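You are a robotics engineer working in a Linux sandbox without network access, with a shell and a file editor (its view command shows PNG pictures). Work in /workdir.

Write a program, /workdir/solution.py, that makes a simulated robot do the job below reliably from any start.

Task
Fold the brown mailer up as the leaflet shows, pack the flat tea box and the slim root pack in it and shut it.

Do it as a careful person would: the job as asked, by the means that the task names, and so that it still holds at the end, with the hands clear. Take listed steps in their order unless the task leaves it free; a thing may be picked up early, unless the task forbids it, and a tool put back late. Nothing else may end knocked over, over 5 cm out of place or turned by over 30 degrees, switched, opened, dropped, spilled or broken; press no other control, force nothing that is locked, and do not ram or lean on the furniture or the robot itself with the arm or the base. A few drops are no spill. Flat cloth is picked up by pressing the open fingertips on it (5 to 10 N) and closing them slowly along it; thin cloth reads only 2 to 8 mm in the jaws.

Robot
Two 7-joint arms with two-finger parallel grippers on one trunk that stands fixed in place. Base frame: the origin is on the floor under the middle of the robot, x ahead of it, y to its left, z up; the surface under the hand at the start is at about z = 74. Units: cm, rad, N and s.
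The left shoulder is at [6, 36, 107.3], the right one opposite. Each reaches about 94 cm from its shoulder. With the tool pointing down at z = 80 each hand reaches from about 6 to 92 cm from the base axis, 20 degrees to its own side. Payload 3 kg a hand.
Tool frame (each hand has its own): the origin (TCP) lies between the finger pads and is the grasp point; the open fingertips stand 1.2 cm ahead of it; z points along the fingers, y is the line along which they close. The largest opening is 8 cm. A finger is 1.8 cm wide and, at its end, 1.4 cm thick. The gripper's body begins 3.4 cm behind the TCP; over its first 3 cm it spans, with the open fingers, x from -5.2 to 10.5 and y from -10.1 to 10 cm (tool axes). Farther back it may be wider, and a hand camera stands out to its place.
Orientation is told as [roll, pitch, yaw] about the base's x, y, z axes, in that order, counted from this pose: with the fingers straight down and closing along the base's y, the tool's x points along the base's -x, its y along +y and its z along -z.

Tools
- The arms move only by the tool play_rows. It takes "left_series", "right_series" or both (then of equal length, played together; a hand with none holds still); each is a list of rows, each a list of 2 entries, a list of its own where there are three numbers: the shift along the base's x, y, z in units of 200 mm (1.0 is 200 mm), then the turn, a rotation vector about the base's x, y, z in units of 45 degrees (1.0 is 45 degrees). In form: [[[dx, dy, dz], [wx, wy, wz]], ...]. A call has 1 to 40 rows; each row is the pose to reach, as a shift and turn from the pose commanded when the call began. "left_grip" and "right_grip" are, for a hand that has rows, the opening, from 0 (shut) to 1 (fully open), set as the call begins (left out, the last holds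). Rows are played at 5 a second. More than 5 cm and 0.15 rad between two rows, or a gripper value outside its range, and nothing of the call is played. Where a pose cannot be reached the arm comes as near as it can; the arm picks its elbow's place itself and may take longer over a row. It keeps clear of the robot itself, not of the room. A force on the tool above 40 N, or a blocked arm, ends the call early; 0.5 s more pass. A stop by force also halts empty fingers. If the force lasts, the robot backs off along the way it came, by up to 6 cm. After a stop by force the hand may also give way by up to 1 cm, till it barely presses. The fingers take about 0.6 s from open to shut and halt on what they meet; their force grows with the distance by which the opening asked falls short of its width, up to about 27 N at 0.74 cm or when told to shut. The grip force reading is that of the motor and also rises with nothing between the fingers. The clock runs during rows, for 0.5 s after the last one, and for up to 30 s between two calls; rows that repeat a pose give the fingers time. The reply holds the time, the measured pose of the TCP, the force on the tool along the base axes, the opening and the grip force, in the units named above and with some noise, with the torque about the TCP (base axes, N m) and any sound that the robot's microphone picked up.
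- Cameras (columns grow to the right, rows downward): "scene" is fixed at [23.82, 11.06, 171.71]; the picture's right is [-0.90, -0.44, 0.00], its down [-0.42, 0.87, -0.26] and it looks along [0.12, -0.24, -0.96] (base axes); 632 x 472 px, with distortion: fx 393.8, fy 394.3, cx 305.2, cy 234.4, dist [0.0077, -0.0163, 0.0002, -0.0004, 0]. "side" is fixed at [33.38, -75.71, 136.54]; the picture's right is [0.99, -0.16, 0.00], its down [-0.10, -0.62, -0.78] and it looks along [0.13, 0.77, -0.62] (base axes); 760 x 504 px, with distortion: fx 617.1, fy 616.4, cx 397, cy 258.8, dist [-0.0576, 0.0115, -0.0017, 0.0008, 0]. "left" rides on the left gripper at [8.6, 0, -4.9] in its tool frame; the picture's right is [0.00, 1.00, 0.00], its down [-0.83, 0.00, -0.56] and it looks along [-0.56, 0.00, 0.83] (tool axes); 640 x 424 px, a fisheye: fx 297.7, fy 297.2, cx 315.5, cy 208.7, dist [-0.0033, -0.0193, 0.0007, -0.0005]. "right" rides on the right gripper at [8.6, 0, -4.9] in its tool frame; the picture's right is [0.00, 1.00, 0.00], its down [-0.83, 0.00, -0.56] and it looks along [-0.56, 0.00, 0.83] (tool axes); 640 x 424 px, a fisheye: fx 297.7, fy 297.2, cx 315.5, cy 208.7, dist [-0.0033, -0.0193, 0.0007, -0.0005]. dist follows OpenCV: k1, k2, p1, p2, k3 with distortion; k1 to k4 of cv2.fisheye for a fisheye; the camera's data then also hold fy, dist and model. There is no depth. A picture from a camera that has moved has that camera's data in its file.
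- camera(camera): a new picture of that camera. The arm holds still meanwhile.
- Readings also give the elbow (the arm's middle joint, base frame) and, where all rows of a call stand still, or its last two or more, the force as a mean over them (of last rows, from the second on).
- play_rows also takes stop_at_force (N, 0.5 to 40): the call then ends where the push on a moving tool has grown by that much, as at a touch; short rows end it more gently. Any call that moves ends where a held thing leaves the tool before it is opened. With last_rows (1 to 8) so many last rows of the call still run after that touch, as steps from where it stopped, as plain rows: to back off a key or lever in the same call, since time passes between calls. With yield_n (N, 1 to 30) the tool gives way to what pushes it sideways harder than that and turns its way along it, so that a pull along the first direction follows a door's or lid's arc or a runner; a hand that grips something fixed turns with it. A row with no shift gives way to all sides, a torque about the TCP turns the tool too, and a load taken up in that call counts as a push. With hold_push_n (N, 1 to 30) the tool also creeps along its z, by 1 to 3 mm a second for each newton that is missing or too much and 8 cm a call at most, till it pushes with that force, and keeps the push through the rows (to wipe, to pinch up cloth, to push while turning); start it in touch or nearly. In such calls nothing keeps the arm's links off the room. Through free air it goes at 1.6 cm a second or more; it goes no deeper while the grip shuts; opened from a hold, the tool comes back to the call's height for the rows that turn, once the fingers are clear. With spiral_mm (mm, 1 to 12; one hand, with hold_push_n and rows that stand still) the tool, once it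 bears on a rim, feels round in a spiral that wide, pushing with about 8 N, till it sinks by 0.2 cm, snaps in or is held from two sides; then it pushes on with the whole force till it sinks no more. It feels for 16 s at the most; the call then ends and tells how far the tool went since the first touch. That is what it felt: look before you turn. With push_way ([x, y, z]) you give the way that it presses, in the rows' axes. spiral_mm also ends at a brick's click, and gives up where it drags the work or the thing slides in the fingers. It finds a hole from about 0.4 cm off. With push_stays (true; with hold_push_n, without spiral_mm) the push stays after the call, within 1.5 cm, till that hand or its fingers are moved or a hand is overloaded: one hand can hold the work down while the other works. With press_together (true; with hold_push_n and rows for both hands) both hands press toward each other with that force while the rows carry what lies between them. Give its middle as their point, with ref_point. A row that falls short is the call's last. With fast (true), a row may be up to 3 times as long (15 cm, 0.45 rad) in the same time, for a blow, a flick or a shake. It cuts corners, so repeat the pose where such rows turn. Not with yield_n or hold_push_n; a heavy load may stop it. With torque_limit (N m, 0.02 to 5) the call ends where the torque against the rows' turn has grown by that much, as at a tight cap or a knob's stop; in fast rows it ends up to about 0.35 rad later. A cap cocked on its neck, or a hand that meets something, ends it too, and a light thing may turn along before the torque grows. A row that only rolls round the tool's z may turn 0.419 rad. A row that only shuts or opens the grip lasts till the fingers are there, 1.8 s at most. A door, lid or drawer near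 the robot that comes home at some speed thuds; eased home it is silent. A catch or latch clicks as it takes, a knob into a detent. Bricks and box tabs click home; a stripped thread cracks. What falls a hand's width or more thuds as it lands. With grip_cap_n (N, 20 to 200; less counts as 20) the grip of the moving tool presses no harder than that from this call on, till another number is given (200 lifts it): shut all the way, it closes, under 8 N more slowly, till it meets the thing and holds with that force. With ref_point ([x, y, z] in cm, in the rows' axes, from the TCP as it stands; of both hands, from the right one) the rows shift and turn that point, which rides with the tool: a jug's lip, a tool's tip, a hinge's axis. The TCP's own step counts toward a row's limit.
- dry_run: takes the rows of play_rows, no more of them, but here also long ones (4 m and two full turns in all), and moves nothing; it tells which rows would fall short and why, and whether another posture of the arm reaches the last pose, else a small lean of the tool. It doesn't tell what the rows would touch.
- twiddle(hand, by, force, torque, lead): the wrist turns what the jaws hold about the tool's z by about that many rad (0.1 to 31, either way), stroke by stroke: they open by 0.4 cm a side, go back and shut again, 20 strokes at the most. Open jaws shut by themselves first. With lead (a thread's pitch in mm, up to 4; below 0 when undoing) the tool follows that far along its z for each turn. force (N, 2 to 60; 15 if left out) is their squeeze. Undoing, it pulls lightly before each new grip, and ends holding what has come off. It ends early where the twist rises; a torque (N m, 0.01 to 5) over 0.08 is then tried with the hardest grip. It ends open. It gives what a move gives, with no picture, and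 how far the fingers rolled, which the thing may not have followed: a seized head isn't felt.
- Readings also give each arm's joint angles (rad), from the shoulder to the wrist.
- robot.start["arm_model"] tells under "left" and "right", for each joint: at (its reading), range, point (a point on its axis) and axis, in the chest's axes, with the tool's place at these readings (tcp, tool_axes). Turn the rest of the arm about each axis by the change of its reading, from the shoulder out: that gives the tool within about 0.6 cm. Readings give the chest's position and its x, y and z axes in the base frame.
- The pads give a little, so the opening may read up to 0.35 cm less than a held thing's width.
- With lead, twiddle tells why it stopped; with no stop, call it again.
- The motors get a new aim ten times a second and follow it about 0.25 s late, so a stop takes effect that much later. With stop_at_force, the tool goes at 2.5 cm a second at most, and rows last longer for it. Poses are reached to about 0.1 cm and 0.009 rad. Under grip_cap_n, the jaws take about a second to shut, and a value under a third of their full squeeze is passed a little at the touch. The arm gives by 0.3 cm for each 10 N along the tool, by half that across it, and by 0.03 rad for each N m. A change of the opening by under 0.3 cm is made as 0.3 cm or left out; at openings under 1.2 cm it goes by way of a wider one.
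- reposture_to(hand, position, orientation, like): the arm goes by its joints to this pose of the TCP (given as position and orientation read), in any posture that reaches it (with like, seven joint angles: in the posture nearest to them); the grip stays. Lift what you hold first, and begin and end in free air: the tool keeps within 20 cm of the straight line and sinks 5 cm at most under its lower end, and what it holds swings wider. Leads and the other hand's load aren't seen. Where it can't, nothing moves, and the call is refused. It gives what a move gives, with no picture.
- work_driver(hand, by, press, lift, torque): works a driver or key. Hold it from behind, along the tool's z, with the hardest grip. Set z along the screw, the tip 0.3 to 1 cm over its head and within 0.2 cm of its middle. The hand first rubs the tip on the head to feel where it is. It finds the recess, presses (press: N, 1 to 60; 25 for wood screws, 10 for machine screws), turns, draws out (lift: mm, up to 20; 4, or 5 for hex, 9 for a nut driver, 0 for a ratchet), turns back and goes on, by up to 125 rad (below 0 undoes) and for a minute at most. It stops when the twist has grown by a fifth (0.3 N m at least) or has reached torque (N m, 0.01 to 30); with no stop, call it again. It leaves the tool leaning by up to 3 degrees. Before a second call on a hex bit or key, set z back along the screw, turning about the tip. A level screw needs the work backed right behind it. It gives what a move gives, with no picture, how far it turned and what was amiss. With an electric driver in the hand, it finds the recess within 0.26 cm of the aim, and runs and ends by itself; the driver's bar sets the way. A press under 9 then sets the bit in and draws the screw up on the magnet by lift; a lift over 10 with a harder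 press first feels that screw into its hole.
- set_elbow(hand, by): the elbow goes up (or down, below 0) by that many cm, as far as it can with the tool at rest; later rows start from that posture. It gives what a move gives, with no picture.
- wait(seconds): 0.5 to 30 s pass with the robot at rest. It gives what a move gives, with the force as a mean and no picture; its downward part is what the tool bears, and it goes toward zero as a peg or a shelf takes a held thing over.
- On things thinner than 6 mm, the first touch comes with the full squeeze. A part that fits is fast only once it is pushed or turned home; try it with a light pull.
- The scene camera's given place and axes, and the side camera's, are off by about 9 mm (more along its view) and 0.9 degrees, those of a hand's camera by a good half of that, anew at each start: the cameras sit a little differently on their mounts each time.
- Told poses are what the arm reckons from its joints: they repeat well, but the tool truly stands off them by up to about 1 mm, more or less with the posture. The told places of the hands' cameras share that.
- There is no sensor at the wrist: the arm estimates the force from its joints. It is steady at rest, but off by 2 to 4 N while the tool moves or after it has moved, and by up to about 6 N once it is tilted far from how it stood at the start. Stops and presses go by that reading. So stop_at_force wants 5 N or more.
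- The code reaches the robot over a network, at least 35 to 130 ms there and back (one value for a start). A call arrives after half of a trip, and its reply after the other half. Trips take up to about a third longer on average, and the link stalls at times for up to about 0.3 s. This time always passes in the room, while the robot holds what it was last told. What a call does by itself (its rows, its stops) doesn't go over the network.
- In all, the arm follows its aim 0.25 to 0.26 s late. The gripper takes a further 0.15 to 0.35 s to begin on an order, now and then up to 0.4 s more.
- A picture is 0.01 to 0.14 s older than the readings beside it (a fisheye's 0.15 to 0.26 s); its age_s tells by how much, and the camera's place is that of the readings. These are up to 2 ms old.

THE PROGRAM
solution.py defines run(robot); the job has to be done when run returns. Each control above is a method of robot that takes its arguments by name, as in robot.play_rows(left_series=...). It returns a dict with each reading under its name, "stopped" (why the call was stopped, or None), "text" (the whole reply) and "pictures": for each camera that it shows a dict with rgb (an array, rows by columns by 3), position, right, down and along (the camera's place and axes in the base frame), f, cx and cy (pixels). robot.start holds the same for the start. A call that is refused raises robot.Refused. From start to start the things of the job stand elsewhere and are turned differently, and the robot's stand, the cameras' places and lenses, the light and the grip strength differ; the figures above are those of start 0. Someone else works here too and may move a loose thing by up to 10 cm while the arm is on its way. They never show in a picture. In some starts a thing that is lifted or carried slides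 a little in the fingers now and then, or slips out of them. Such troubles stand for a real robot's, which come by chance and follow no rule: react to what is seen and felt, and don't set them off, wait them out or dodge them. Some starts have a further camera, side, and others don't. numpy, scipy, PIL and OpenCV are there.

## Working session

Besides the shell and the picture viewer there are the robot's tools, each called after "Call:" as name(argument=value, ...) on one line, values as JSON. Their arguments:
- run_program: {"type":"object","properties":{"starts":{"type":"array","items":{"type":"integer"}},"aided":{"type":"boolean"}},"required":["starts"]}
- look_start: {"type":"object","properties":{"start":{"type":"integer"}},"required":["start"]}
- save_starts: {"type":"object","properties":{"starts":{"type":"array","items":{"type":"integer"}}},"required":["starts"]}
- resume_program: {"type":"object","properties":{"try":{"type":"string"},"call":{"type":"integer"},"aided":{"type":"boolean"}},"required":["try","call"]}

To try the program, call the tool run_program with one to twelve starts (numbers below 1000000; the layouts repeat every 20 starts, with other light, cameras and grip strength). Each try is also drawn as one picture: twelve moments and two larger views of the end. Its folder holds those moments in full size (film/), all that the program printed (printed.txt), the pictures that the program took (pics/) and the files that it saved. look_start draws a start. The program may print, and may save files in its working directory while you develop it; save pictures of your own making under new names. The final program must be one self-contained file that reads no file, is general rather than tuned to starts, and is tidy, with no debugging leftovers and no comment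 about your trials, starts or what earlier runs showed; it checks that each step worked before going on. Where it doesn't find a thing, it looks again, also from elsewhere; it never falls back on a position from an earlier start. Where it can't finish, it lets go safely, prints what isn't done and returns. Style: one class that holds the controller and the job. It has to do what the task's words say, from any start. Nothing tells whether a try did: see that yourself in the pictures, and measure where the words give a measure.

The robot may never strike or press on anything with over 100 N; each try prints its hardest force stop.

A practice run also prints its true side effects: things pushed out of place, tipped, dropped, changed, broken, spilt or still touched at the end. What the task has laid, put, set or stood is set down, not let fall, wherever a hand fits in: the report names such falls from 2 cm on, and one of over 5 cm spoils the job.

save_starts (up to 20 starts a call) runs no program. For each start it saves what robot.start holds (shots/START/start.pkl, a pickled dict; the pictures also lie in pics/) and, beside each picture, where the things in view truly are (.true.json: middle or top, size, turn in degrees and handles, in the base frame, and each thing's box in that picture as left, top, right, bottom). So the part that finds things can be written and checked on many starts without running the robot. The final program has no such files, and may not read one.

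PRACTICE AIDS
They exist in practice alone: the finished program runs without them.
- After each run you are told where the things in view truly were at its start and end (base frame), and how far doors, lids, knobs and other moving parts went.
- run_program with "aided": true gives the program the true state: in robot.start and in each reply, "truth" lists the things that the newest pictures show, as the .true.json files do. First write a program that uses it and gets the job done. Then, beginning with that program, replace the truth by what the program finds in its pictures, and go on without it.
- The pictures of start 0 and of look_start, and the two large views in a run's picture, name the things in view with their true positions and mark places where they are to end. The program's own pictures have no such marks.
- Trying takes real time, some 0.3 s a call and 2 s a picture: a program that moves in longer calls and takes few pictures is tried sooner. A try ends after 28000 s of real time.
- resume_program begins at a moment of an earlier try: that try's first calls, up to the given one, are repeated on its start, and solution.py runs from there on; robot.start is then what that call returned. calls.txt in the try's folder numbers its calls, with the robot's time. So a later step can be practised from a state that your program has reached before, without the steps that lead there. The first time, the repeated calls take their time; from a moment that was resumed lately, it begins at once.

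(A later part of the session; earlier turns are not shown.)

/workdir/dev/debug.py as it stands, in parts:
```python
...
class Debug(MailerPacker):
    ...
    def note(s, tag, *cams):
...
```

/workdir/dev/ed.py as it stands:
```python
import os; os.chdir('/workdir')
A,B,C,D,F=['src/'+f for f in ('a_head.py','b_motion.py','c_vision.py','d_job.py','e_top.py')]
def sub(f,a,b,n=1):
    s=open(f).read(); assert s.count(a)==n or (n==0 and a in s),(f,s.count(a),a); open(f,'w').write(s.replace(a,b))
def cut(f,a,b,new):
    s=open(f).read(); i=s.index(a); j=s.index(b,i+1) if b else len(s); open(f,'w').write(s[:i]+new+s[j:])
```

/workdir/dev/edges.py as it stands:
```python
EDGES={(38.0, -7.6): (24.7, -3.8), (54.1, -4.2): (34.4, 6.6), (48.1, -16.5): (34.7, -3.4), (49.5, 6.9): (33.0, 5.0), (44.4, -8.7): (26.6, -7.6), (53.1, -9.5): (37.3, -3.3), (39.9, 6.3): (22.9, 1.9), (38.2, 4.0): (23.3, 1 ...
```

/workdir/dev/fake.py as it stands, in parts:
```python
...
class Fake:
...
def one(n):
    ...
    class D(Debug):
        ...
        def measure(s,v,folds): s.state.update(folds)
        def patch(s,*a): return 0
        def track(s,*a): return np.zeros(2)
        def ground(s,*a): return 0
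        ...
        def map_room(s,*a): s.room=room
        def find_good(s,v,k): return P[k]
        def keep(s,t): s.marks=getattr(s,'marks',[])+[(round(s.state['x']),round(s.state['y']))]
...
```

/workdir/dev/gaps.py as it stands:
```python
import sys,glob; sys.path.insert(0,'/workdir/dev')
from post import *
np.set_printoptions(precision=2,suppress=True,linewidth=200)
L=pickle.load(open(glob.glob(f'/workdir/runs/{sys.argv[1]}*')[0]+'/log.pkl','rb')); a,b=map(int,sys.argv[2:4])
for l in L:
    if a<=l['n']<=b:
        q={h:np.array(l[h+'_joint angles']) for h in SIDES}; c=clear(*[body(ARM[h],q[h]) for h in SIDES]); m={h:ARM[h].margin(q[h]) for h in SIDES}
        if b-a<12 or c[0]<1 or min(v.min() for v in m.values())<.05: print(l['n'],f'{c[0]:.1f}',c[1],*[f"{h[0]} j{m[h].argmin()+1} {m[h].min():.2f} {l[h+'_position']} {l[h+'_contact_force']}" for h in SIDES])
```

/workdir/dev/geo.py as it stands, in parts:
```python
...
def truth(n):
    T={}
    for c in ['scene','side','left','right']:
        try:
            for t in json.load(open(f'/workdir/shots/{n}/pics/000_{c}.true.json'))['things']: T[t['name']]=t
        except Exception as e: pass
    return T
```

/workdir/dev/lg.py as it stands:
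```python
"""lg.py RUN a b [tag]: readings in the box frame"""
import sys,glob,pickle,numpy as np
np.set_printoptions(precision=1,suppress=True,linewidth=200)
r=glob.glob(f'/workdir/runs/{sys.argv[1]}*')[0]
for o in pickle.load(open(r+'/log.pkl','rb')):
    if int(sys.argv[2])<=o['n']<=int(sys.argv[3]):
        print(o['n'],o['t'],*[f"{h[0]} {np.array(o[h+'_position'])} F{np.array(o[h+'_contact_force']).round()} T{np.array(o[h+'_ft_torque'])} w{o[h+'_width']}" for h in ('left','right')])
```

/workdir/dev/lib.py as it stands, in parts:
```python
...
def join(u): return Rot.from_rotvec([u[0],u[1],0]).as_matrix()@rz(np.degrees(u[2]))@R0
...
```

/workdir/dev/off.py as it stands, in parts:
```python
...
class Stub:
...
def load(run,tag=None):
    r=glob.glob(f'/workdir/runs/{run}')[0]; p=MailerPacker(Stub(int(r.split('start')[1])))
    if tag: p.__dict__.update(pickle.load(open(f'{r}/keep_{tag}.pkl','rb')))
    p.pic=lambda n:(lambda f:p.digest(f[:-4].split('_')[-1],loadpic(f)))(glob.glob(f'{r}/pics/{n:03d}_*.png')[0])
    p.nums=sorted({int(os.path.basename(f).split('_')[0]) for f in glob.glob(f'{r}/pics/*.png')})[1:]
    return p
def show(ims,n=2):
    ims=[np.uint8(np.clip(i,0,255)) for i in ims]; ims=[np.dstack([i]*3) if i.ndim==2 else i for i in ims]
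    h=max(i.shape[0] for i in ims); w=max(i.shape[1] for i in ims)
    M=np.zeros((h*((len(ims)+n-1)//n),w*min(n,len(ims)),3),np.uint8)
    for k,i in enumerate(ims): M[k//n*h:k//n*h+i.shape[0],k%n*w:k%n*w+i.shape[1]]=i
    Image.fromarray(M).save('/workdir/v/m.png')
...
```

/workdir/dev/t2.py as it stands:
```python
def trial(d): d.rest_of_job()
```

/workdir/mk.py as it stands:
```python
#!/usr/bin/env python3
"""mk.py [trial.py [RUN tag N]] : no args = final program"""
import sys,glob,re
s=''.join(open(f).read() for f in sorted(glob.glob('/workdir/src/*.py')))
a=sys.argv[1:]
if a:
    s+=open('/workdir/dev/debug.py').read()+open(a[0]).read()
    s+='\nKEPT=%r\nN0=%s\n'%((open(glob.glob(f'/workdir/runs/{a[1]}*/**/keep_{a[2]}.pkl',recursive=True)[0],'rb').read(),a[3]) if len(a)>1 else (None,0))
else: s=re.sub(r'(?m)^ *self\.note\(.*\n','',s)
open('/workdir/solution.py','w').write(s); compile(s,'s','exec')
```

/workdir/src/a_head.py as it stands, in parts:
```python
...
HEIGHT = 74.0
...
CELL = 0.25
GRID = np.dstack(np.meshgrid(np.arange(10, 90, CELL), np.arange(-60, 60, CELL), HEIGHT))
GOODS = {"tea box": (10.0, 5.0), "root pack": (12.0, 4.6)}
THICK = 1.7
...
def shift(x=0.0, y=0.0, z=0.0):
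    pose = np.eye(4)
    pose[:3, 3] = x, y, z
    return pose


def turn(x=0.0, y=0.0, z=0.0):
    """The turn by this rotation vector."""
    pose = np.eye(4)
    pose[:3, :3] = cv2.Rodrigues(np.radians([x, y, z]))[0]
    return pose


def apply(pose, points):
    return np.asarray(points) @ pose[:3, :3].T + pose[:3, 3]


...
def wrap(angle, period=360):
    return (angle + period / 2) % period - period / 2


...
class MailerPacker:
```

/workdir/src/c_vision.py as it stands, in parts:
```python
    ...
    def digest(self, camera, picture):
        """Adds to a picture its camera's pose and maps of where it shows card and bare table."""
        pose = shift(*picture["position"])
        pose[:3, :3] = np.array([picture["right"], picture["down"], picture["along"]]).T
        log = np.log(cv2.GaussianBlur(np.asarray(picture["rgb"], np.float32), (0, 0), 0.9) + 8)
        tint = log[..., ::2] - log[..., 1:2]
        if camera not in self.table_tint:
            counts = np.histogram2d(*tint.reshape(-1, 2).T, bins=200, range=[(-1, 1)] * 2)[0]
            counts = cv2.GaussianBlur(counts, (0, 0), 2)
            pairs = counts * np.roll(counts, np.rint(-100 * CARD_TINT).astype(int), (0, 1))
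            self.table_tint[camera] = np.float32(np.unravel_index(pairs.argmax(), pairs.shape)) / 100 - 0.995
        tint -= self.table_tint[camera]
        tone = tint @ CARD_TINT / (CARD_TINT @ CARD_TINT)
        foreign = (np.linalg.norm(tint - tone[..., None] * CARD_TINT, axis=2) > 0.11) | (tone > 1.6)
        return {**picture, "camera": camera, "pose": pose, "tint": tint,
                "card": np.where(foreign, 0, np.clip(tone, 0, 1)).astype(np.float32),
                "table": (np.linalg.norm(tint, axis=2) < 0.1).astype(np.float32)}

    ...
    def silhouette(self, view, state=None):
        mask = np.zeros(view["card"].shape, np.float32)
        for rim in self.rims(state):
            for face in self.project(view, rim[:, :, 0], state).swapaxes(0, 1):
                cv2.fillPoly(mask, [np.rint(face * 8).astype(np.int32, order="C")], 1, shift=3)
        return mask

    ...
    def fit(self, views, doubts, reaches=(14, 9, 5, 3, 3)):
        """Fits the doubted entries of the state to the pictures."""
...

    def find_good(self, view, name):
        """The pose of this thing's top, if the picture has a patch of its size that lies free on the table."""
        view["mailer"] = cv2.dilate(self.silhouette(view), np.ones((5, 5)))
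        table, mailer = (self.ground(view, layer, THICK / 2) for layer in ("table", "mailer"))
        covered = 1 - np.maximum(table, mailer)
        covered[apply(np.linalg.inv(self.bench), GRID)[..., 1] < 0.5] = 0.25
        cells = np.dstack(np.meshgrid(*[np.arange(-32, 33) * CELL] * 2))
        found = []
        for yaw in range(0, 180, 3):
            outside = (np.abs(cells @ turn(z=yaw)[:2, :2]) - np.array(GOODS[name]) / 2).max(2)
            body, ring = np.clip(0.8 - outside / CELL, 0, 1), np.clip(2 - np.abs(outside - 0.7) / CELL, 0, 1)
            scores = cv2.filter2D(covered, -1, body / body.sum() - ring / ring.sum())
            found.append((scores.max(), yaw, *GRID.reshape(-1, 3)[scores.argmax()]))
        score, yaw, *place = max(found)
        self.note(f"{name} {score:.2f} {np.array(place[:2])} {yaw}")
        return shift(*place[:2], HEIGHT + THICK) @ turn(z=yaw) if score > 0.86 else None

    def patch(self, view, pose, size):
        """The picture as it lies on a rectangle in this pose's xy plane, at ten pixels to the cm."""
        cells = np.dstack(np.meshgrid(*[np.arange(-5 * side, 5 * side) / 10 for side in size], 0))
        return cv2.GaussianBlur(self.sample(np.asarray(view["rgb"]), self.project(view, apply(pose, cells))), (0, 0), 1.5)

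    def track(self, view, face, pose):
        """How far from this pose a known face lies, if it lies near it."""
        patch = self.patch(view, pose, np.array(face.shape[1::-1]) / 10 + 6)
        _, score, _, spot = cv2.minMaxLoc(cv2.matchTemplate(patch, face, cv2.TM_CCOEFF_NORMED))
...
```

View /workdir/v/m.png

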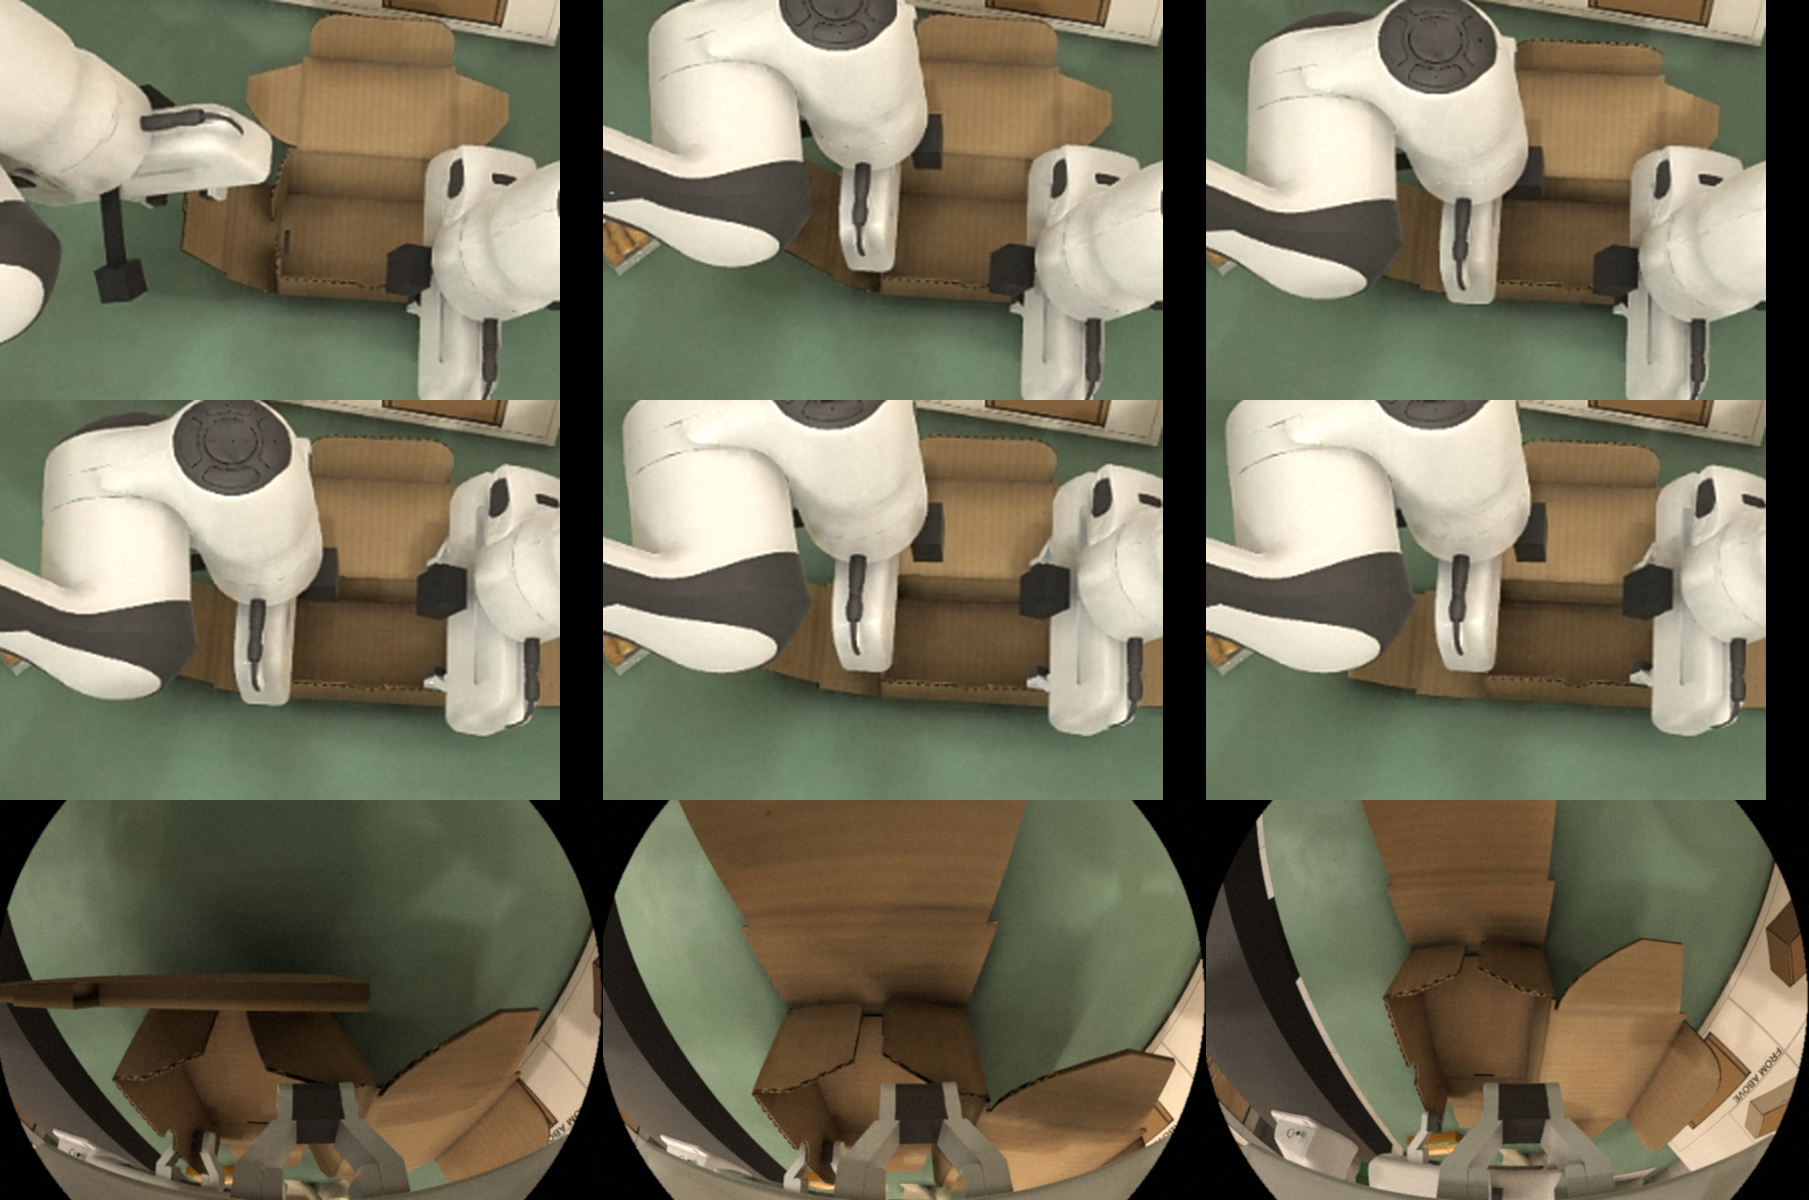

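```bash
cd /workdir && python3 - <<'E'
import json,glob
from PIL import Image
M=Image.new('RGB',(1280,480+424))
for n in range(20):
    t=json.load(open(f'/workdir/shots/{n}/pics/000_scene.true.json')); t=t if isinstance(t,list) else t['things']; im=Image.open(f'/workdir/shots/{n}/pics/000_scene.png')
    for k,nm in enumerate(('tea','root')):
        for x in t:
            if nm in x['name'] and 'box' in x:
                b=x['box']; c=((b[0]+b[2])//2,(b[1]+b[3])//2); M.paste(im.crop((c[0]-35,c[1]-35,c[0]+35,c[1]+35)).resize((120,120),Image.LANCZOS),(n%10*120,(n//10+2*k)*120))
M.paste(Image.open('runs/059_start18/pics/270_scene.png').resize((568,424)),(0,480)); M.paste(Image.open('runs/059_start18/pics/272_right.png'),(640,480))
M.save('/workdir/v/m.png')
E
```

```text
(no output)
```

View /workdir/v/m.png

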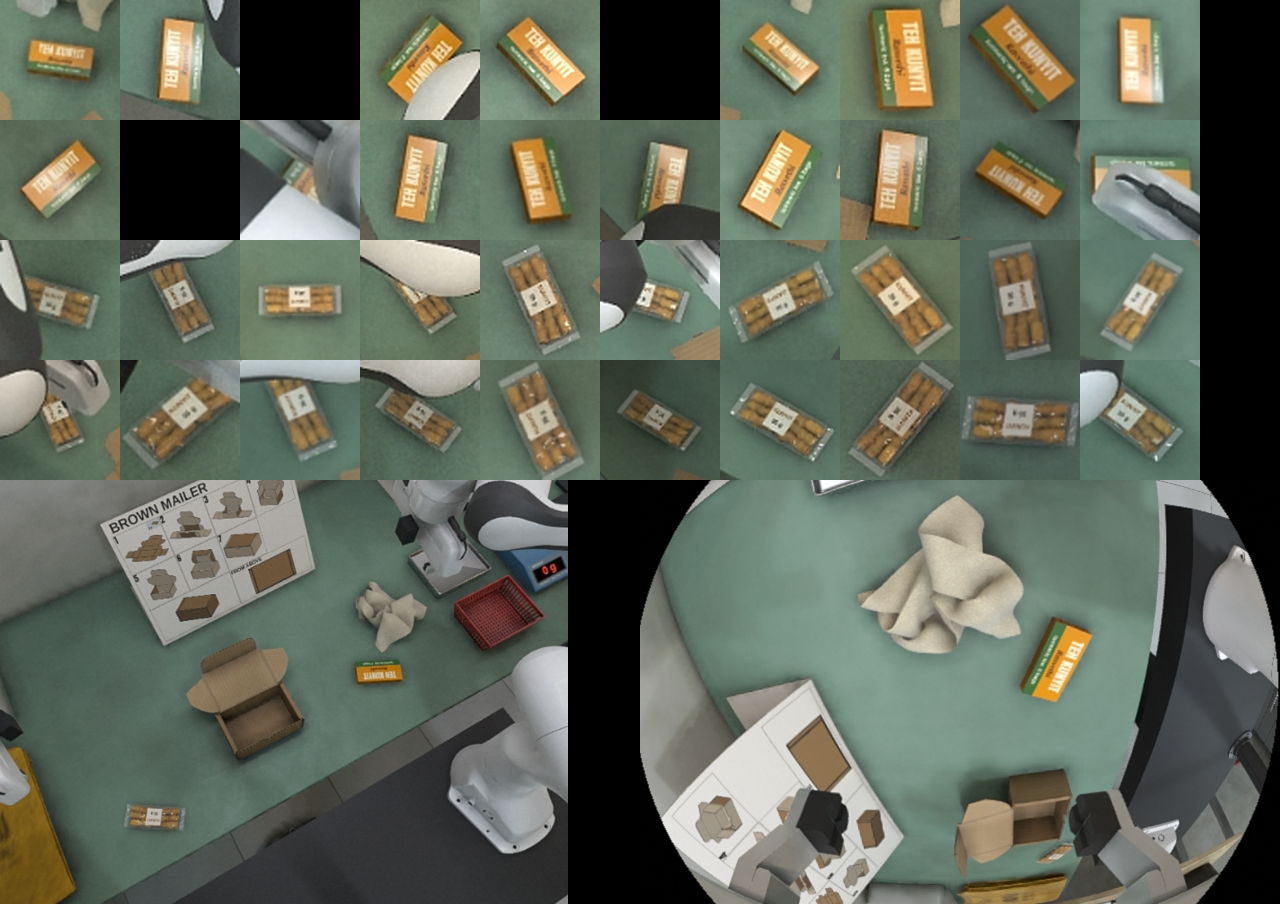

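```bash
cd /workdir
python3 - <<'E'
exec(open('/workdir/dev/off.py').read())
p=load('059*','4'); p.note=lambda *a:print(*a)
I=[]
for n in (270,272):
    v=p.pic(n); p.find_good(v,'tea box'); print(p.table_tint[v['camera']])
    I+=[v['table']*255, np.dstack([v['tint'][...,0],v['mailer']*.4,v['tint'][...,1]])*400+128]
show([cv2.resize(i,None,fx=.7,fy=.7) for i in I])
E
```

```text
tea box 0.76 [33. 28.] 57
[-0.19 -0.1 ]
tea box 0.63 [ 36.75 -29.75] 63
[-0.2  -0.08]
```

View /workdir/v/m.png

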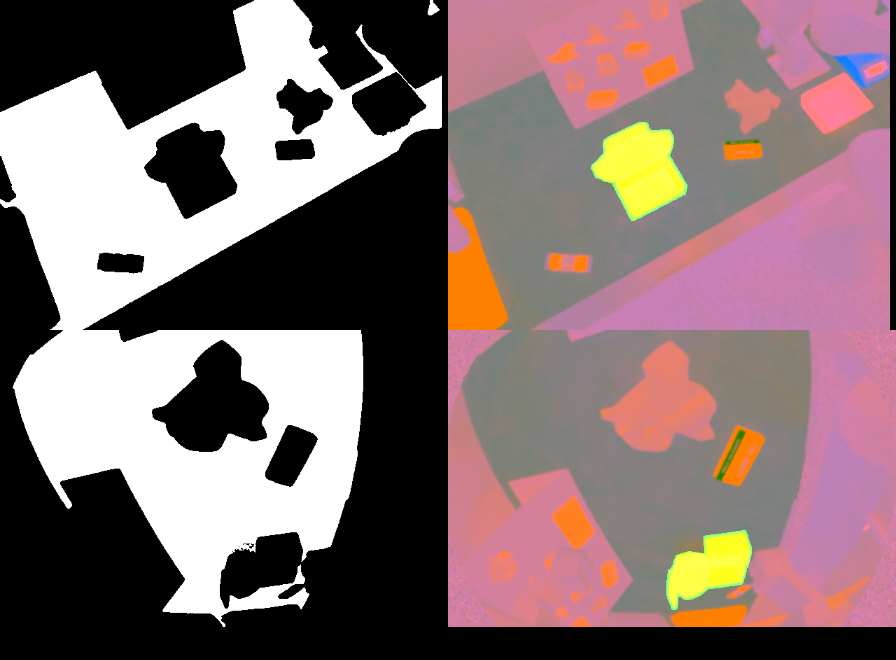

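```bash
cd /workdir && python3 - <<'E'
exec(open('/workdir/dev/ed.py').read())
sub(C,'''        view["mailer"] = cv2.dilate(self.silhouette(view), np.ones((5, 5)))
        table, mailer = (self.ground(view, layer, THICK / 2) for layer in ("table", "mailer"))
        covered = 1 - np.maximum(table, mailer)
''','''        view["clear"] = np.maximum(view["table"], cv2.dilate(self.silhouette(view), np.ones((5, 5))))
        covered = 1 - np.maximum(*(self.ground(view, "clear", height) for height in (0, THICK)))
''')
sub(C,'np.abs(outside - 0.7)','np.abs(outside - 0.8)')
E
cat > dev/g1.py <<'E'
exec(open('/workdir/dev/off.py').read())
from edges import EDGES
from multiprocessing import Pool
def one(n):
    p=MailerPacker(Stub(n)); T=truth(n); m=T['brown mailer']; ex,ey=EDGES[tuple(m['centre'][:2])]; p.bench=shift(ex,0,74)@turn(z=ey-90); p.state.update(x=m['centre'][0],y=m['centre'][1],yaw=m['yaw']); out=f'{n:2d}'
    for c in ('scene','left','right'):
        v=p.digest(c,p.robot.start['pictures'][c]); p.fit([v],{(c,i):.8 for i in range(6)})
        for k,t in (('tea box','flat tea box'),('root pack','slim root pack')):
            L=[]; p.note=L.append; p.find_good(v,k); s,x,y,yaw=map(float,re.findall(r'-?[\d.]+',L[0]))
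            if t in T and np.hypot(x-T[t]['centre'][0],y-T[t]['centre'][1])<2.5: out+=f" {c[0]}{k[0]}{s:.2f}"
            elif s>.72: out+=f" {c[0]}{k[0]}X{s:.2f}"
    return out
print('\n'.join(Pool(2).map(one,range(20))))
p=load('059*','4'); p.note=lambda *a:print(*a)
for n in (270,271,272,294):
    v=p.pic(n); p.find_good(v,'tea box'); p.find_good(v,'root pack')
E
python3 dev/g1.py
```

```text
 0 st0.85 rt0.97 rrX0.82
 1 st0.82 lr0.70
 2 sr0.84 rt0.99 rrX0.84
 3 st0.62 lt0.94 lrX0.75 rt0.80
 4 st0.89 sr0.87 rt0.71
 5 lt0.73 lr0.83 rt0.99 rrX0.83
 6 st0.90 sr0.88 rtX0.84 rrX0.84
 7 st0.93 sr0.86 ltX0.75 lrX0.79 rtX0.84 rrX0.81
 8 st0.96 sr0.84 lt0.60
 9 st0.91 srX0.85
10 st0.92 srX0.84 ltX0.76 lr0.78
11 sr0.54 lt0.91 lr0.79 rt0.97 rrX0.83
12 sr0.60 lr0.71 rt0.98 rrX0.83
13 st0.90 srX0.84 ltX0.73 lr0.84
14 st0.97 sr0.90
15 stX0.79 sr0.83
16 st0.88 sr0.82
17 st0.87 sr0.85 rtX0.78 rrX0.79
18 st0.98 srX0.85 rt0.89 rrX0.80
19 st0.66 sr0.59 ltX0.74 lr0.87 rt0.98 rrX0.86
tea box 0.98 [ 36.75 -30.  ] 63
root pack 0.86 [32.5  27.25] 57
tea box 0.84 [32.75 27.5 ] 60
root pack 0.88 [ 36.5 -30.5] 63
tea box 0.99 [ 37. -30.] 63
root pack 0.82 [ 36.75 -30.25] 63Traceback (most recent call last):
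  File "/workdir/dev/g1.py", line 16, in <module>
    v=p.pic(n); p.find_good(v,'tea box'); p.find_good(v,'root pack')
  File "<string>", line 11, in <lambda>
IndexError: list index out of range
```

```bash
cd /workdir && python3 - <<'E'
exec(open('/workdir/dev/ed.py').read())
cut(C,'    def find_good','    def patch','''    def find_good(self, view, name):
        """The pose of a thing's top, if the picture has a free-lying patch of its size and colours.

        Both things are orange; the root pack is told by the white label across its middle.
        """
        view["clear"] = np.maximum(view["table"], cv2.dilate(self.silhouette(view), np.ones((5, 5))))
        covered = 1 - np.maximum(*(self.ground(view, "clear", height) for height in (0, THICK)))
        covered[apply(np.linalg.inv(self.bench), GRID)[..., 1] < 0.5] = 0.25
        orange = self.ground(view, "orange", THICK)
        cells = np.dstack(np.meshgrid(*[np.arange(-32, 33) * CELL] * 2))
        found = []
        for yaw in range(0, 180, 3):
            offsets = np.abs(cells @ turn(z=yaw)[:2, :2])
            outside = (offsets - np.array(GOODS[name]) / 2).max(2)
            body, ring = np.clip(0.8 - outside / CELL, 0, 1), np.clip(2 - np.abs(outside - 0.7) / CELL, 0, 1)
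            middle, flanks = (cv2.filter2D(orange, -1, part / part.sum())
                              for part in (body * (np.abs(offsets[..., 0] - x) < 1) for x in (0, 3)))
            scores = cv2.filter2D(covered, -1, body / body.sum() - ring / ring.sum())
            scores *= (flanks > 0.25) & ((middle < 0.72 * flanks) == (name == "root pack"))
            found.append((scores.max(), yaw, *GRID.reshape(-1, 3)[scores.argmax(), :2], middle.flat[scores.argmax()], flanks.flat[scores.argmax()]))
        score, yaw, x, y, mi, fl = max(found)
        self.note(f"{name} {score:.2f} {x} {y} {yaw} {mi:.2f} {fl:.2f}")
        return shift(x, y, HEIGHT + THICK) @ turn(z=yaw) if score > 0.72 else None

''')
sub(C,'"tint": tint,','"orange": tint[..., 0] - tint[..., 1],')
sub('dev/g1.py','s,x,y,yaw=','s,x,y,yaw,mi,fl=')
sub('dev/g1.py','''out+=f" {c[0]}{k[0]}{s:.2f}"''','''out+=f" {c[0]}{k[0]}{s:.2f}({np.hypot(x-T[t]['centre'][0],y-T[t]['centre'][1]):.1f},{wrap(yaw-T[t]['yaw'],180):.0f};{mi/fl:.1f},{fl:.1f})"''')
sub('dev/g1.py','s>.72','s>.6')
sub('dev/g1.py',',294)',')')
E
python3 dev/g1.py
```

```text
 0 st0.76(0.2,0;0.9,0.7) sr0.65(0.2,-2;0.4,0.5) rt0.93(0.1,3;0.7,0.9) rrX0.79
 1 st0.71(0.5,9;0.7,0.5) srX0.71 ltX0.61 lr0.70(0.1,-1;0.4,0.5) rtX0.62
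 2 stX0.65 sr0.84(0.4,-1;0.4,0.6) rt0.99(0.3,0;0.9,0.8) rr0.69(0.4,-1;0.4,0.5)
 3 sr0.55(0.1,1;0.5,0.3) lt0.87(0.1,-1;0.8,0.6) lr0.75(0.7,-2;0.3,0.5) rt0.80(0.4,-1;0.7,0.6) rrX0.68
 4 st0.83(0.2,0;0.9,0.6) sr0.87(0.1,1;0.4,0.6) rt0.71(0.5,0;0.7,0.9) rr0.64(0.1,-5;0.5,0.5)
 5 lt0.67(0.3,-1;0.9,0.9) lr0.83(0.1,0;0.3,0.6) rt0.97(0.1,-1;0.9,0.8) rr0.65(0.5,0;0.4,0.5)
 6 st0.84(0.2,1;0.9,0.5) sr0.88(0.1,-1;0.3,0.6)
 7 st0.89(0.1,1;0.9,0.7) sr0.86(0.3,1;0.3,0.6) lr0.54(0.3,1;0.5,0.3)
 8 st0.92(0.1,-1;0.9,0.8) sr0.84(0.2,0;0.3,0.6) lt0.56(0.3,2;1.1,0.6) lr0.43(0.1,0;0.1,0.3)
 9 st0.89(0.4,-1;1.0,0.4) sr0.82(0.4,1;0.3,0.6)
10 st0.73(1.4,2;0.7,0.5) srX0.82 lt0.64(0.6,-1;1.2,0.5) lr0.78(0.6,-2;0.2,0.6)
11 sr0.54(0.2,5;0.4,0.5) lt0.83(0.2,0;0.9,0.8) lr0.79(0.3,2;0.3,0.6) rt0.96(0.1,0;1.1,0.7)
12 sr0.61(0.4,-2;0.5,0.4) ltX0.61 lr0.72(0.4,1;0.3,0.6) rt0.96(0.3,1;0.8,0.5) rrX0.79
13 st0.88(0.6,-4;0.9,0.5) sr0.68(0.4,-4;0.4,0.5) ltX0.65 lr0.84(0.1,-1;0.3,0.5)
14 st0.95(0.2,1;0.9,0.8) sr0.90(0.2,0;0.4,0.5)
15 stX0.66 sr0.83(0.2,1;0.3,0.5)
16 st0.87(0.3,-2;0.9,0.6) sr0.82(0.0,-1;0.3,0.6)
17 st0.86(0.3,2;0.9,0.5) sr0.85(0.2,-2;0.4,0.6)
18 st0.96(0.2,0;0.9,0.8) sr0.85(0.3,0;0.3,0.6) rt0.68(1.3,0;0.8,0.6) rrX0.79
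19 sr0.59(0.2,-2;0.5,0.3) ltX0.69 lr0.87(0.4,1;0.3,0.5) rt0.97(0.0,0;0.9,0.9) rr0.71(0.8,1;0.5,0.4)
tea box 0.94 36.75 -30.0 63 0.96 1.08
root pack 0.86 32.5 27.25 57 0.20 0.60
tea box 0.79 37.0 -29.5 63 0.68 0.77
root pack 0.80 32.75 27.5 57 0.17 0.56
tea box 0.97 37.0 -30.0 63 0.80 0.93
root pack 0.60 32.75 27.75 63 0.27 0.39
```

```bash
cd /workdir && sed -i 's/middle < 0.72 \* flanks/middle < 0.56 * flanks/; s/if score > 0.72 else/if score > 0.74 else/' src/c_vision.py && sed -i 's/s>.6/s>.66/; s/^            if t in T and np.hypot/            if s<.7: continue\n            if t in T and np.hypot/' dev/g1.py && python3 dev/g1.py | sed 's/;[^)]*)/)/g'; ./mk.py dev/t2.py 059 4 225; grep -c . runs/059*/calls.txt; sed -n 222,226p runs/059*/calls.txt
```

```text
 0 st0.76(0.2,0) rt0.96(0.1,0)
 1 st0.82(0.8,3) sr0.70(0.1,-1) lr0.70(0.1,-1)
 2 sr0.84(0.4,-1) rt0.99(0.3,0)
 3 lt0.87(0.1,-1) lr0.75(0.7,-2) rt0.80(0.4,-1)
 4 st0.83(0.2,0) sr0.87(0.1,1) rt0.71(0.3,0)
 5 lr0.83(0.1,0) rt0.97(0.1,-1)
 6 st0.84(0.2,1) sr0.88(0.1,-1)
 7 st0.89(0.1,1) sr0.86(0.3,1)
 8 st0.92(0.1,-1) sr0.84(0.2,0)
 9 st0.89(0.4,-1) sr0.82(0.4,1)
10 st0.89(0.5,2) srX0.81 lr0.78(0.6,-2)
11 lt0.83(0.2,0) lr0.79(0.3,2) rt0.96(0.1,0)
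12 lr0.72(0.4,1) rt0.96(0.3,1) rrX0.77
13 st0.88(0.6,-4) lr0.84(0.1,-1)
14 st0.95(0.2,1) sr0.90(0.2,0)
15 sr0.83(0.2,1)
16 st0.87(0.3,-2) sr0.82(0.0,-1)
17 st0.86(0.3,2) sr0.85(0.2,-2)
18 st0.96(0.2,0) sr0.85(0.3,0) rt0.84(0.5,0) rrX0.79
19 ltX0.71 lr0.87(0.4,1) rt0.97(0.0,0) rr0.71(0.8,1)
tea box 0.94 36.75 -30.0 63 0.96 1.08
root pack 0.86 32.5 27.25 57 0.20 0.60
tea box 0.79 37.0 -29.5 63 0.68 0.77
root pack 0.80 32.75 27.5 57 0.17 0.56
tea box 0.97 37.0 -30.0 63 0.80 0.93
root pack 0.50 70.75 -27.0 93 0.20 0.37
357
222 438.8 s play_rows
223 438.9 s camera
224 439.0 s camera
225 439.2 s camera
226 440.9 s play_rows
```

Call:
resume_program(try="059_start18", call=225, aided=true)

```text
start 18: the program ran to its end; ended at 695 s after 137 calls; force stops 0; side effects: none; picture: runs/060_start18/film.png
truly, at the start (base frame, cm): brown mailer middle [42.0, 3.2, 74.1], turned -107.0 degrees; flat tea box middle [43.3, -25.8, 74.8], turned 24.0 degrees; brown mailer inside top [42.4, 3.1, 74.3], turned -107.0 degrees; slim root pack middle [32.5, 27.4, 74.8], turned 57.0 degrees; brown mailer right lid wing middle [53.5, -9.6, 74.1], turned to 0.0 degrees (shut 90.0, open 0.0); brown mailer right back ear middle [46.2, -8.0, 74.1], turned to 0.0 degrees (shut 90.0, open 0.0); brown mailer right inner wall middle [36.9, -13.0, 74.1], turned to -0.0 degrees (shut 90.0, open 0.0); brown mailer right wall top middle [37.9, -10.0, 74.1], turned to -0.0 degrees (shut 90.0, open 0.0); brown mailer right outer wall middle [38.8, -7.0, 74.1], turned to -0.0 degrees (shut 90.0, open 0.0); muslin middle [48.7, -40.4, 75.8], its own corners [[57.9, -41.8, 74.5], [53.9, -35.1, 74.1], [40.8, -33.8, 74.1], [45.4, -50.1, 74.1]], 23% lying open; brown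 mailer lid middle [56.2, -1.2, 74.1], turned to -0.0 degrees (shut 90.0, open 0.0); brown mailer back wall middle [49.2, 1.0, 74.1], turned to -0.0 degrees (shut 90.0, open 0.0); brown mailer left inner wall middle [47.1, 19.4, 74.1], turned to -0.0 degrees (shut 90.0, open 0.0); brown mailer tuck flap middle [62.8, -3.3, 74.1], turned to -0.0 degrees (shut 90.0, open 0.0); brown mailer right front ear middle [32.2, -3.6, 74.1], turned to -0.0 degrees (shut 90.0, open 0.0); brown mailer left wall top middle [46.2, 16.5, 74.1], turned to -0.0 degrees (shut 90.0, open 0.0)
truly, at the end (base frame, cm): brown mailer middle [38.9, -0.5, 74.1], turned -88.0 degrees; flat tea box middle [39.0, -0.2, 75.1], turned 91.0 degrees; brown mailer inside top [39.3, -0.5, 74.3], turned -88.0 degrees; slim root pack middle [38.8, -0.3, 76.8], turned 88.0 degrees; brown mailer right lid wing middle [39.6, -7.1, 82.6], turned to 92.9 degrees (shut 90.0, open 0.0); brown mailer right wall top middle [39.2, -8.0, 79.9], turned to 90.4 degrees (shut 90.0, open 0.0); brown mailer right outer wall middle [39.2, -8.3, 77.0], turned to 89.5 degrees (shut 90.0, open 0.0); brown mailer right inner wall middle [39.2, -7.6, 77.1], turned to 88.9 degrees (shut 90.0, open 0.0); brown mailer tuck flap middle [36.3, -0.6, 87.1], turned to 65.3 degrees (shut 90.0, open 0.0); brown mailer lid middle [41.1, -0.4, 83.7], turned to 30.9 degrees (shut 90.0, open 0.0); brown mailer front wall middle [34.3, -0.6, 77.0], turned to 90.8 degrees (shut 90.0, open 0.0); brown mailer back wall middle [43.5, -0.4, 77.0], turned to 91.1 degrees (shut 90.0, open 0.0); brown mailer left lid wing middle [39.2, 6.1, 82.6], turned to 92.2 degrees (shut 90.0, open 0.0); brown mailer left wall top middle [38.7, 7.0, 79.9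], turned to 88.3 degrees (shut 90.0, open 0.0); brown mailer left inner wall middle [38.7, 6.6, 77.1], turned to 91.0 degrees (shut 90.0, open 0.0); brown mailer left front ear middle [36.1, 6.9, 76.8], turned to 89.4 degrees (shut 90.0, open 0.0)
truly, parts that move: brown mailer right lid wing turns from 90 (shut) to 0 (open) degrees: 0 at the start, -0.8 to 160.4 on the way, 92.9 at the end; brown mailer right back ear turns from 90 (shut) to 0 (open) degrees: 0 at the start, -1 to 158.2 on the way, 89.4 at the end; brown mailer right inner wall turns from 90 (shut) to 0 (open) degrees: -0 at the start, -0.6 to 100.6 on the way, 88.9 at the end; brown mailer right wall top turns from 90 (shut) to 0 (open) degrees: -0 at the start, -4.1 to 99.4 on the way, 90.4 at the end; brown mailer right outer wall turns from 90 (shut) to 0 (open) degrees: -0 at the start, -0 to 90.5 on the way, 89.5 at the end; brown mailer lid turns from 90 (shut) to 0 (open) degrees: -0 at the start, -120.3 to 84.8 on the way, 30.9 at the end; brown mailer back wall turns from 90 (shut) to 0 (open) degrees: -0 at the start, -0 to 91.3 on the way, 91.1 at the end; brown mailer left inner wall turns from 90 (shut) to 0 (open) degrees: -0 at the start, -0 to 106.9 on the way, 91 at the end
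228 tea box 0.94 36.75 -30.0 63 0.96 1.08 e(0.08,-0.09,0.5)
230 tea box 0.97 36.75 -30.0 63 0.58 0.95 e(0.08,-0.09,0.5)
232 track 0.90 [0. 0.] e(0.08,-0.09,0.5)
237 track 0.85 [0. 0.] e(0.08,-0.09,0.5)
239 low 4.83 e(0.08,0.01,0.5) l-76 Fr(-1,-3,6)
242 track 0.78 [ 0.1 -0.1] e(0.08,0.01,0.5)
248 measured 2 0.007 89 89 -74 72 e(-0.02,-0.10,-0.1)
KEEP 5 248 481.1
250 root pack 0.86 32.5 27.25 57 0.19 0.60 e(-0.02,-0.10,-0.1)
252 root pack 0.81 32.75 27.5 57 0.18 0.50 e(-0.02,-0.10,-0.1)
  >> 253 491.3 ["stopped in row 3 (left hand): the arm was blocked (arm near the robot's body); the commanded pose is now the measured one"]
pack the root pack: an arm was held up
254 trouble e(-0.02,-0.10,-0.1)
262 measured 2 0.008 89 89 -75 72 e(-0.03,-0.11,-0.0)
264 root pack 0.86 32.5 27.25 57 0.19 0.59 e(-0.03,-0.11,-0.0)
266 root pack 0.81 32.75 27.5 57 0.18 0.50 e(-0.03,-0.11,-0.0)
268 track 0.84 [0. 0.] e(-0.03,-0.11,-0.0)
273 track 0.75 [-0.1  0.1] e(-0.03,-0.11,-0.0)
275 low 4.55 e(-0.03,-0.01,-0.0) tilt1
278 track 0.52 [2.8 0. ] e(-0.03,-0.11,-0.0)
284 measured 2 0.004 89 89 -74 72 e(0.04,-0.09,0.3)
KEEP 6 284 537.7
295 wing e(0.24,-0.08,-0.7) l-119 Lw161
298 rest e(0.04,-0.09,0.3) l-75 Lw93
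308 measured 2 0.005 90 90 -75 71 89 e(-0.02,-0.12,0.2)
KEEP 7 308 587.6
319 wing e(-0.12,-0.02,1.2) l-118 Rw160
322 rest e(-0.02,-0.02,0.2) l-75 Rw93
331 measured 2 0.005 89 91 -76 71 94 e(0.00,-0.08,0.6)
KEEP 8 331 637.5
338 flip e(-0.18,-0.78,4.6) b91 l35 Fr(2,-1,9)
341 rest e(-0.18,-0.78,5.6) l9 Fr(1,-1,10)
351 tucked e(-0.39,-0.49,3.6) l62 t122 Fl(-0,-2,6) Fr(2,0,7)
357 down e(-0.39,-0.39,3.6) f91 l85 t56 Fl(-2,-1,13)
  >> 361 695.0 ["right hand out of reach, approached as far as the arm can: row 1 (row 1: the arm would meet the robot's body; short by 0.7 cm and 0.0 rad)"]
shut the lid: an arm was held up
362 trouble e(-0.28,-0.59,3.6) l31 t65
FAILED shut the lid
```

```bash
cd /workdir
cut -c1-130 runs/046*/printed.txt | tail -32; ls runs/060*/pics | grep png | tail -9 | tr '\n' ' '; python3 dev/lg.py 060 332 361 | cut -c1-150; python3 dev/gaps.py 060 249 254 | cut -c1-150;  python3 dev/gaps.py 060 332 361 | cut -c1-150
```

```text
0.29
[-2.4 -1.9 11.6]
behind [93, 94, -78, 71] [0. 0. 0.] [0.05 0.   0.1 ]
(5, 20, 35) [93, 94, -56, 71] [-1.  0. -0.] [0.05 0.   0.1 ]
(50, 65, 80) [93, 94, -15, 71] [0. 0. 0.] [ 0.25 -0.2   0.1 ]
(95, 110) [93, 94, 13, 71] [-1.  1.  1.] [ 0.25 -0.3   0.1 ]
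(120, 128) [93, 94, 32, 71] [2. 0. 0.] [ 0.25 -0.4   0.1 ]
(135,) [93, 94, 39, 71] [0. 0. 2.] [ 0.25 -0.4   0.1 ]
rest [93, 94, 9, 71] [-0.  0. -1.] [ 0.35 -0.4   0.1 ]
on [93, 94, 15, 82] [ 1. -0.  2.] [ 0.35 -0.4   0.1 ]
(56, 80, 2.4, 3) [93, 94, 29, 90] [ 0. -0.  1.] [ 0.35 -0.4   0.1 ]
(50, 95, 2.6, 2.9) [93, 94, 36, 104] [-0. -0.  2.] [ 0.35 -0.4   0.1 ]
(46, 106, 2.8, 2.8) [93, 94, 41, 116] [ 1. -1.  3.] [ 0.35 -0.4   0.1 ]
(42, 115, 3.1, 2.7) [93, 94, 44, 122] [ 2. -1.  2.] [ 0.35 -0.3   0.1 ]
(33, 117, 3.6, 2.6) [93, 94, 54, 124] [ 0. -0.  4.] [ 0.45 -0.3   0.1 ]
(24, 112, 4.2, 2.3) [93, 94, 61, 121] [-1. -1.  4.] [ 0.45 -0.3   0.1 ]
wide [93, 94, 64, 106] [0. 1. 3.] [ 0.45 -0.4   0.1 ]
(0, 7) [93, 94, 74, 102] [-0.  1.  3.] [ 0.45 -0.4   0.1 ]
(-1, 6.5) [93, 94, 81, 98] [0. 2. 2.] [ 0.35 -1.3   0.1 ]
(-2.5, 6.2) [93, 94, 85, 94] [1. 1. 2.] [ 0.45 -2.5   0.1 ]
(-3, 6) [93, 94, 88, 92] [1. 2. 3.] [ 0.45 -2.9   0.1 ]
(-3, 5.8) [93, 94, 90, 89] [0. 0. 4.] [ 0.45 -2.9   0.1 ]
(-3, 5.5) [93, 94, 92, 88] [ 2. -2.  8.] [ 0.45 -2.9   0.1 ]
free [93, 94, 92, 88] [1. 0. 1.] [ 0.45 -2.9   0.1 ]
end [93, 94, 92, 88] [-0. -0.  1.] [ 0.45 -2.9   0.1 ]
387_left.png 388_scene.png 390_left.png 391_scene.png 400_left.png 401_scene.png 406_left.png 407_scene.png 412_scene.png 332 642.4 l [ 47.  40. 101.] F[1. 1. 2.] T[0.  0.2 0. ] w8.0 r [36.7 -8.7 82.5] F[-1.  0.  1.] T[ 0.  -0.2  0.1] w0.0
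333 644.2 l [ 47.  40. 101.] F[1. 1. 1.] T[0.  0.2 0. ] w8.0 r [36.8 -8.8 81.5] F[ 0. -1. 11.] T[ 0.1 -0.1  0.1] w0.0
334 648.4 l [56.4  2.8 79.7] F[-0.  0.  1.] T[0.2 0.1 0.1] w0.0 r [36.8 -8.7 81.5] F[-2. -1.  9.] T[ 0.1 -0.3 -0.2] w0.0
335 657.1 l [40.4  3.2 86.1] F[2. 1. 3.] T[0.1 0.2 0.2] w0.0 r [36.8 -8.8 81.4] F[-1. -1.  9.] T[0.1 0.1 0. ] w0.0
336 658.7 l [40.4  3.2 86.1] F[1. 1. 3.] T[0.  0.2 0.2] w0.0 r [36.8 -8.8 81.4] F[-1. -2.  9.] T[0.1 0.1 0. ] w0.0
339 661.6 l [44.2  3.1 93.7] F[-0. -0.  1.] T[ 0.1  0.2 -0.2] w0.0 r [36.8 -8.8 81.4] F[-1. -1. 10.] T[ 0.2 -0.  -0.1] w0.0
342 665.9 l [41.9  1.6 91.8] F[0. 0. 0.] T[0.2 0.3 0.1] w5.47 r [36.8 -8.8 81.4] F[-2. -1.  9.] T[ 0.2 -0.1 -0.2] w0.0
343 667.7 l [40.2  1.1 88.1] F[0. 1. 3.] T[0.3 0.2 0.1] w5.5 r [36.8 -8.8 81.4] F[-2. -1.  9.] T[ 0.2 -0.1 -0.2] w0.0
344 670.2 l [38.7  1.1 87.1] F[ 0. -0.  2.] T[ 0.4  0.2 -0.1] w4.45 r [36.8 -8.8 81.4] F[-2. -1.  9.] T[ 0.2 -0.1 -0.2] w0.0
345 671.9 l [38.2  1.1 86.2] F[ 0. -2.  3.] T[0.3 0.3 0.1] w3.95 r [36.8 -8.8 81.4] F[-2. -1.  9.] T[ 0.3 -0.1 -0.2] w0.0
346 673.3 l [38.   1.1 85.5] F[-0.  1.  4.] T[0.1 0.3 0.1] w3.6 r [36.8 -8.8 81.3] F[-0. -2.  7.] T[ 0.3  0.  -0. ] w0.0
347 674.7 l [38.   1.1 85. ] F[-2.  1.  4.] T[-0.1  0.1  0.2] w3.25 r [36.9 -8.8 81.3] F[-0. -3.  7.] T[ 0.3 -0.1 -0. ] w0.0
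348 676.8 l [37.7  1.1 83.9] F[-1.  0.  5.] T[0.  0.  0.2] w3.6 r [36.9 -8.8 81.3] F[-0. -2.  7.] T[ 0.3 -0.1 -0. ] w0.0
349 679.0 l [37.6  1.1 83. ] F[-2.  0.  6.] T[ 0.2 -0.   0.1] w4.2 r [36.9 -8.8 81.3] F[ 0. -2.  7.] T[ 0.3 -0.1 -0.1] w0.0
352 682.0 l [36.8 -0.4 83.1] F[-0.  0.  3.] T[-0.   0.2  0.1] w6.1 r [36.9 -8.8 81.3] F[ 0. -2.  7.] T[ 0.2 -0.1 -0.1] w0.0
353 683.2 l [36.5 -0.4 82.4] F[ 0. -1.  5.] T[ 0.1 -0.1  0.1] w6.1 r [36.9 -8.8 81.3] F[ 0. -3.  7.] T[ 0.2 -0.1 -0.1] w0.0
354 684.4 l [36.5 -0.3 82.3] F[-1.  2.  4.] T[ 0.1 -0.1  0.1] w6.1 r [ 36.6 -14.3  86.7] F[-1.  2. -0.] T[-0.1 -0.2 -0.2] w0.0
355 687.2 l [36.5 -0.3 81.5] F[-1.  2. 13.] T[ 0.1 -0.2  0.2] w6.08 r [ 36.6 -14.3  86.7] F[-1.  2. -0.] T[-0.1 -0.2 -0.2] w0.0
358 688.9 l [36.5 -0.4 82.2] F[ 0. -0.  4.] T[ 0.2  0.  -0.1] w6.1 r [ 36.6 -14.3  86.7] F[-1.  2. -0.] T[-0.1 -0.2 -0.2] w0.0
359 692.4 l [ 47.  40. 101.] F[ 1. -0.  2.] T[ 0.1  0.1 -0. ] w6.1 r [ 36.6 -14.4  86.7] F[-1.  0. -1.] T[ 0.2 -0.2 -0.1] w0.0
360 694.2 l [ 47.  40. 101.] F[ 1. -0.  2.] T[ 0.1  0.1 -0.1] w8.0 r [ 36.6 -14.3  86.7] F[-1. -0. -2.] T[ 0.3 -0.1 -0.1] w0.0
361 695.0 l [ 47.   40.1 101. ] F[0. 0. 3.] T[0.1 0.1 0. ] w8.0 r [ 36.6 -14.4  88.2] F[-1.  2. -1.] T[ 0.  -0.2 -0.2] w0.0
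249 59.0 upper/upper l j4 0.54 [47.04, 40.0, 100.9] [-0.6, -0.1, 1.6] r j4 0.53 [46.96, -40.0, 100.96] [-1.8, -2.0, 0.7]
251 55.5 j6/upper l j4 0.03 [32.47, 27.32, 86.13] [1.3, 0.8, 2.6] r j4 0.54 [47.02, -40.0, 100.99] [-2.4, -0.3, 0.6]
253 53.6 j6/upper l j4 0.03 [32.52, 27.25, 81.29] [1.7, -0.7, 1.1] r j4 0.54 [47.02, -40.07, 100.95] [-2.3, -1.9, 2.8]
```

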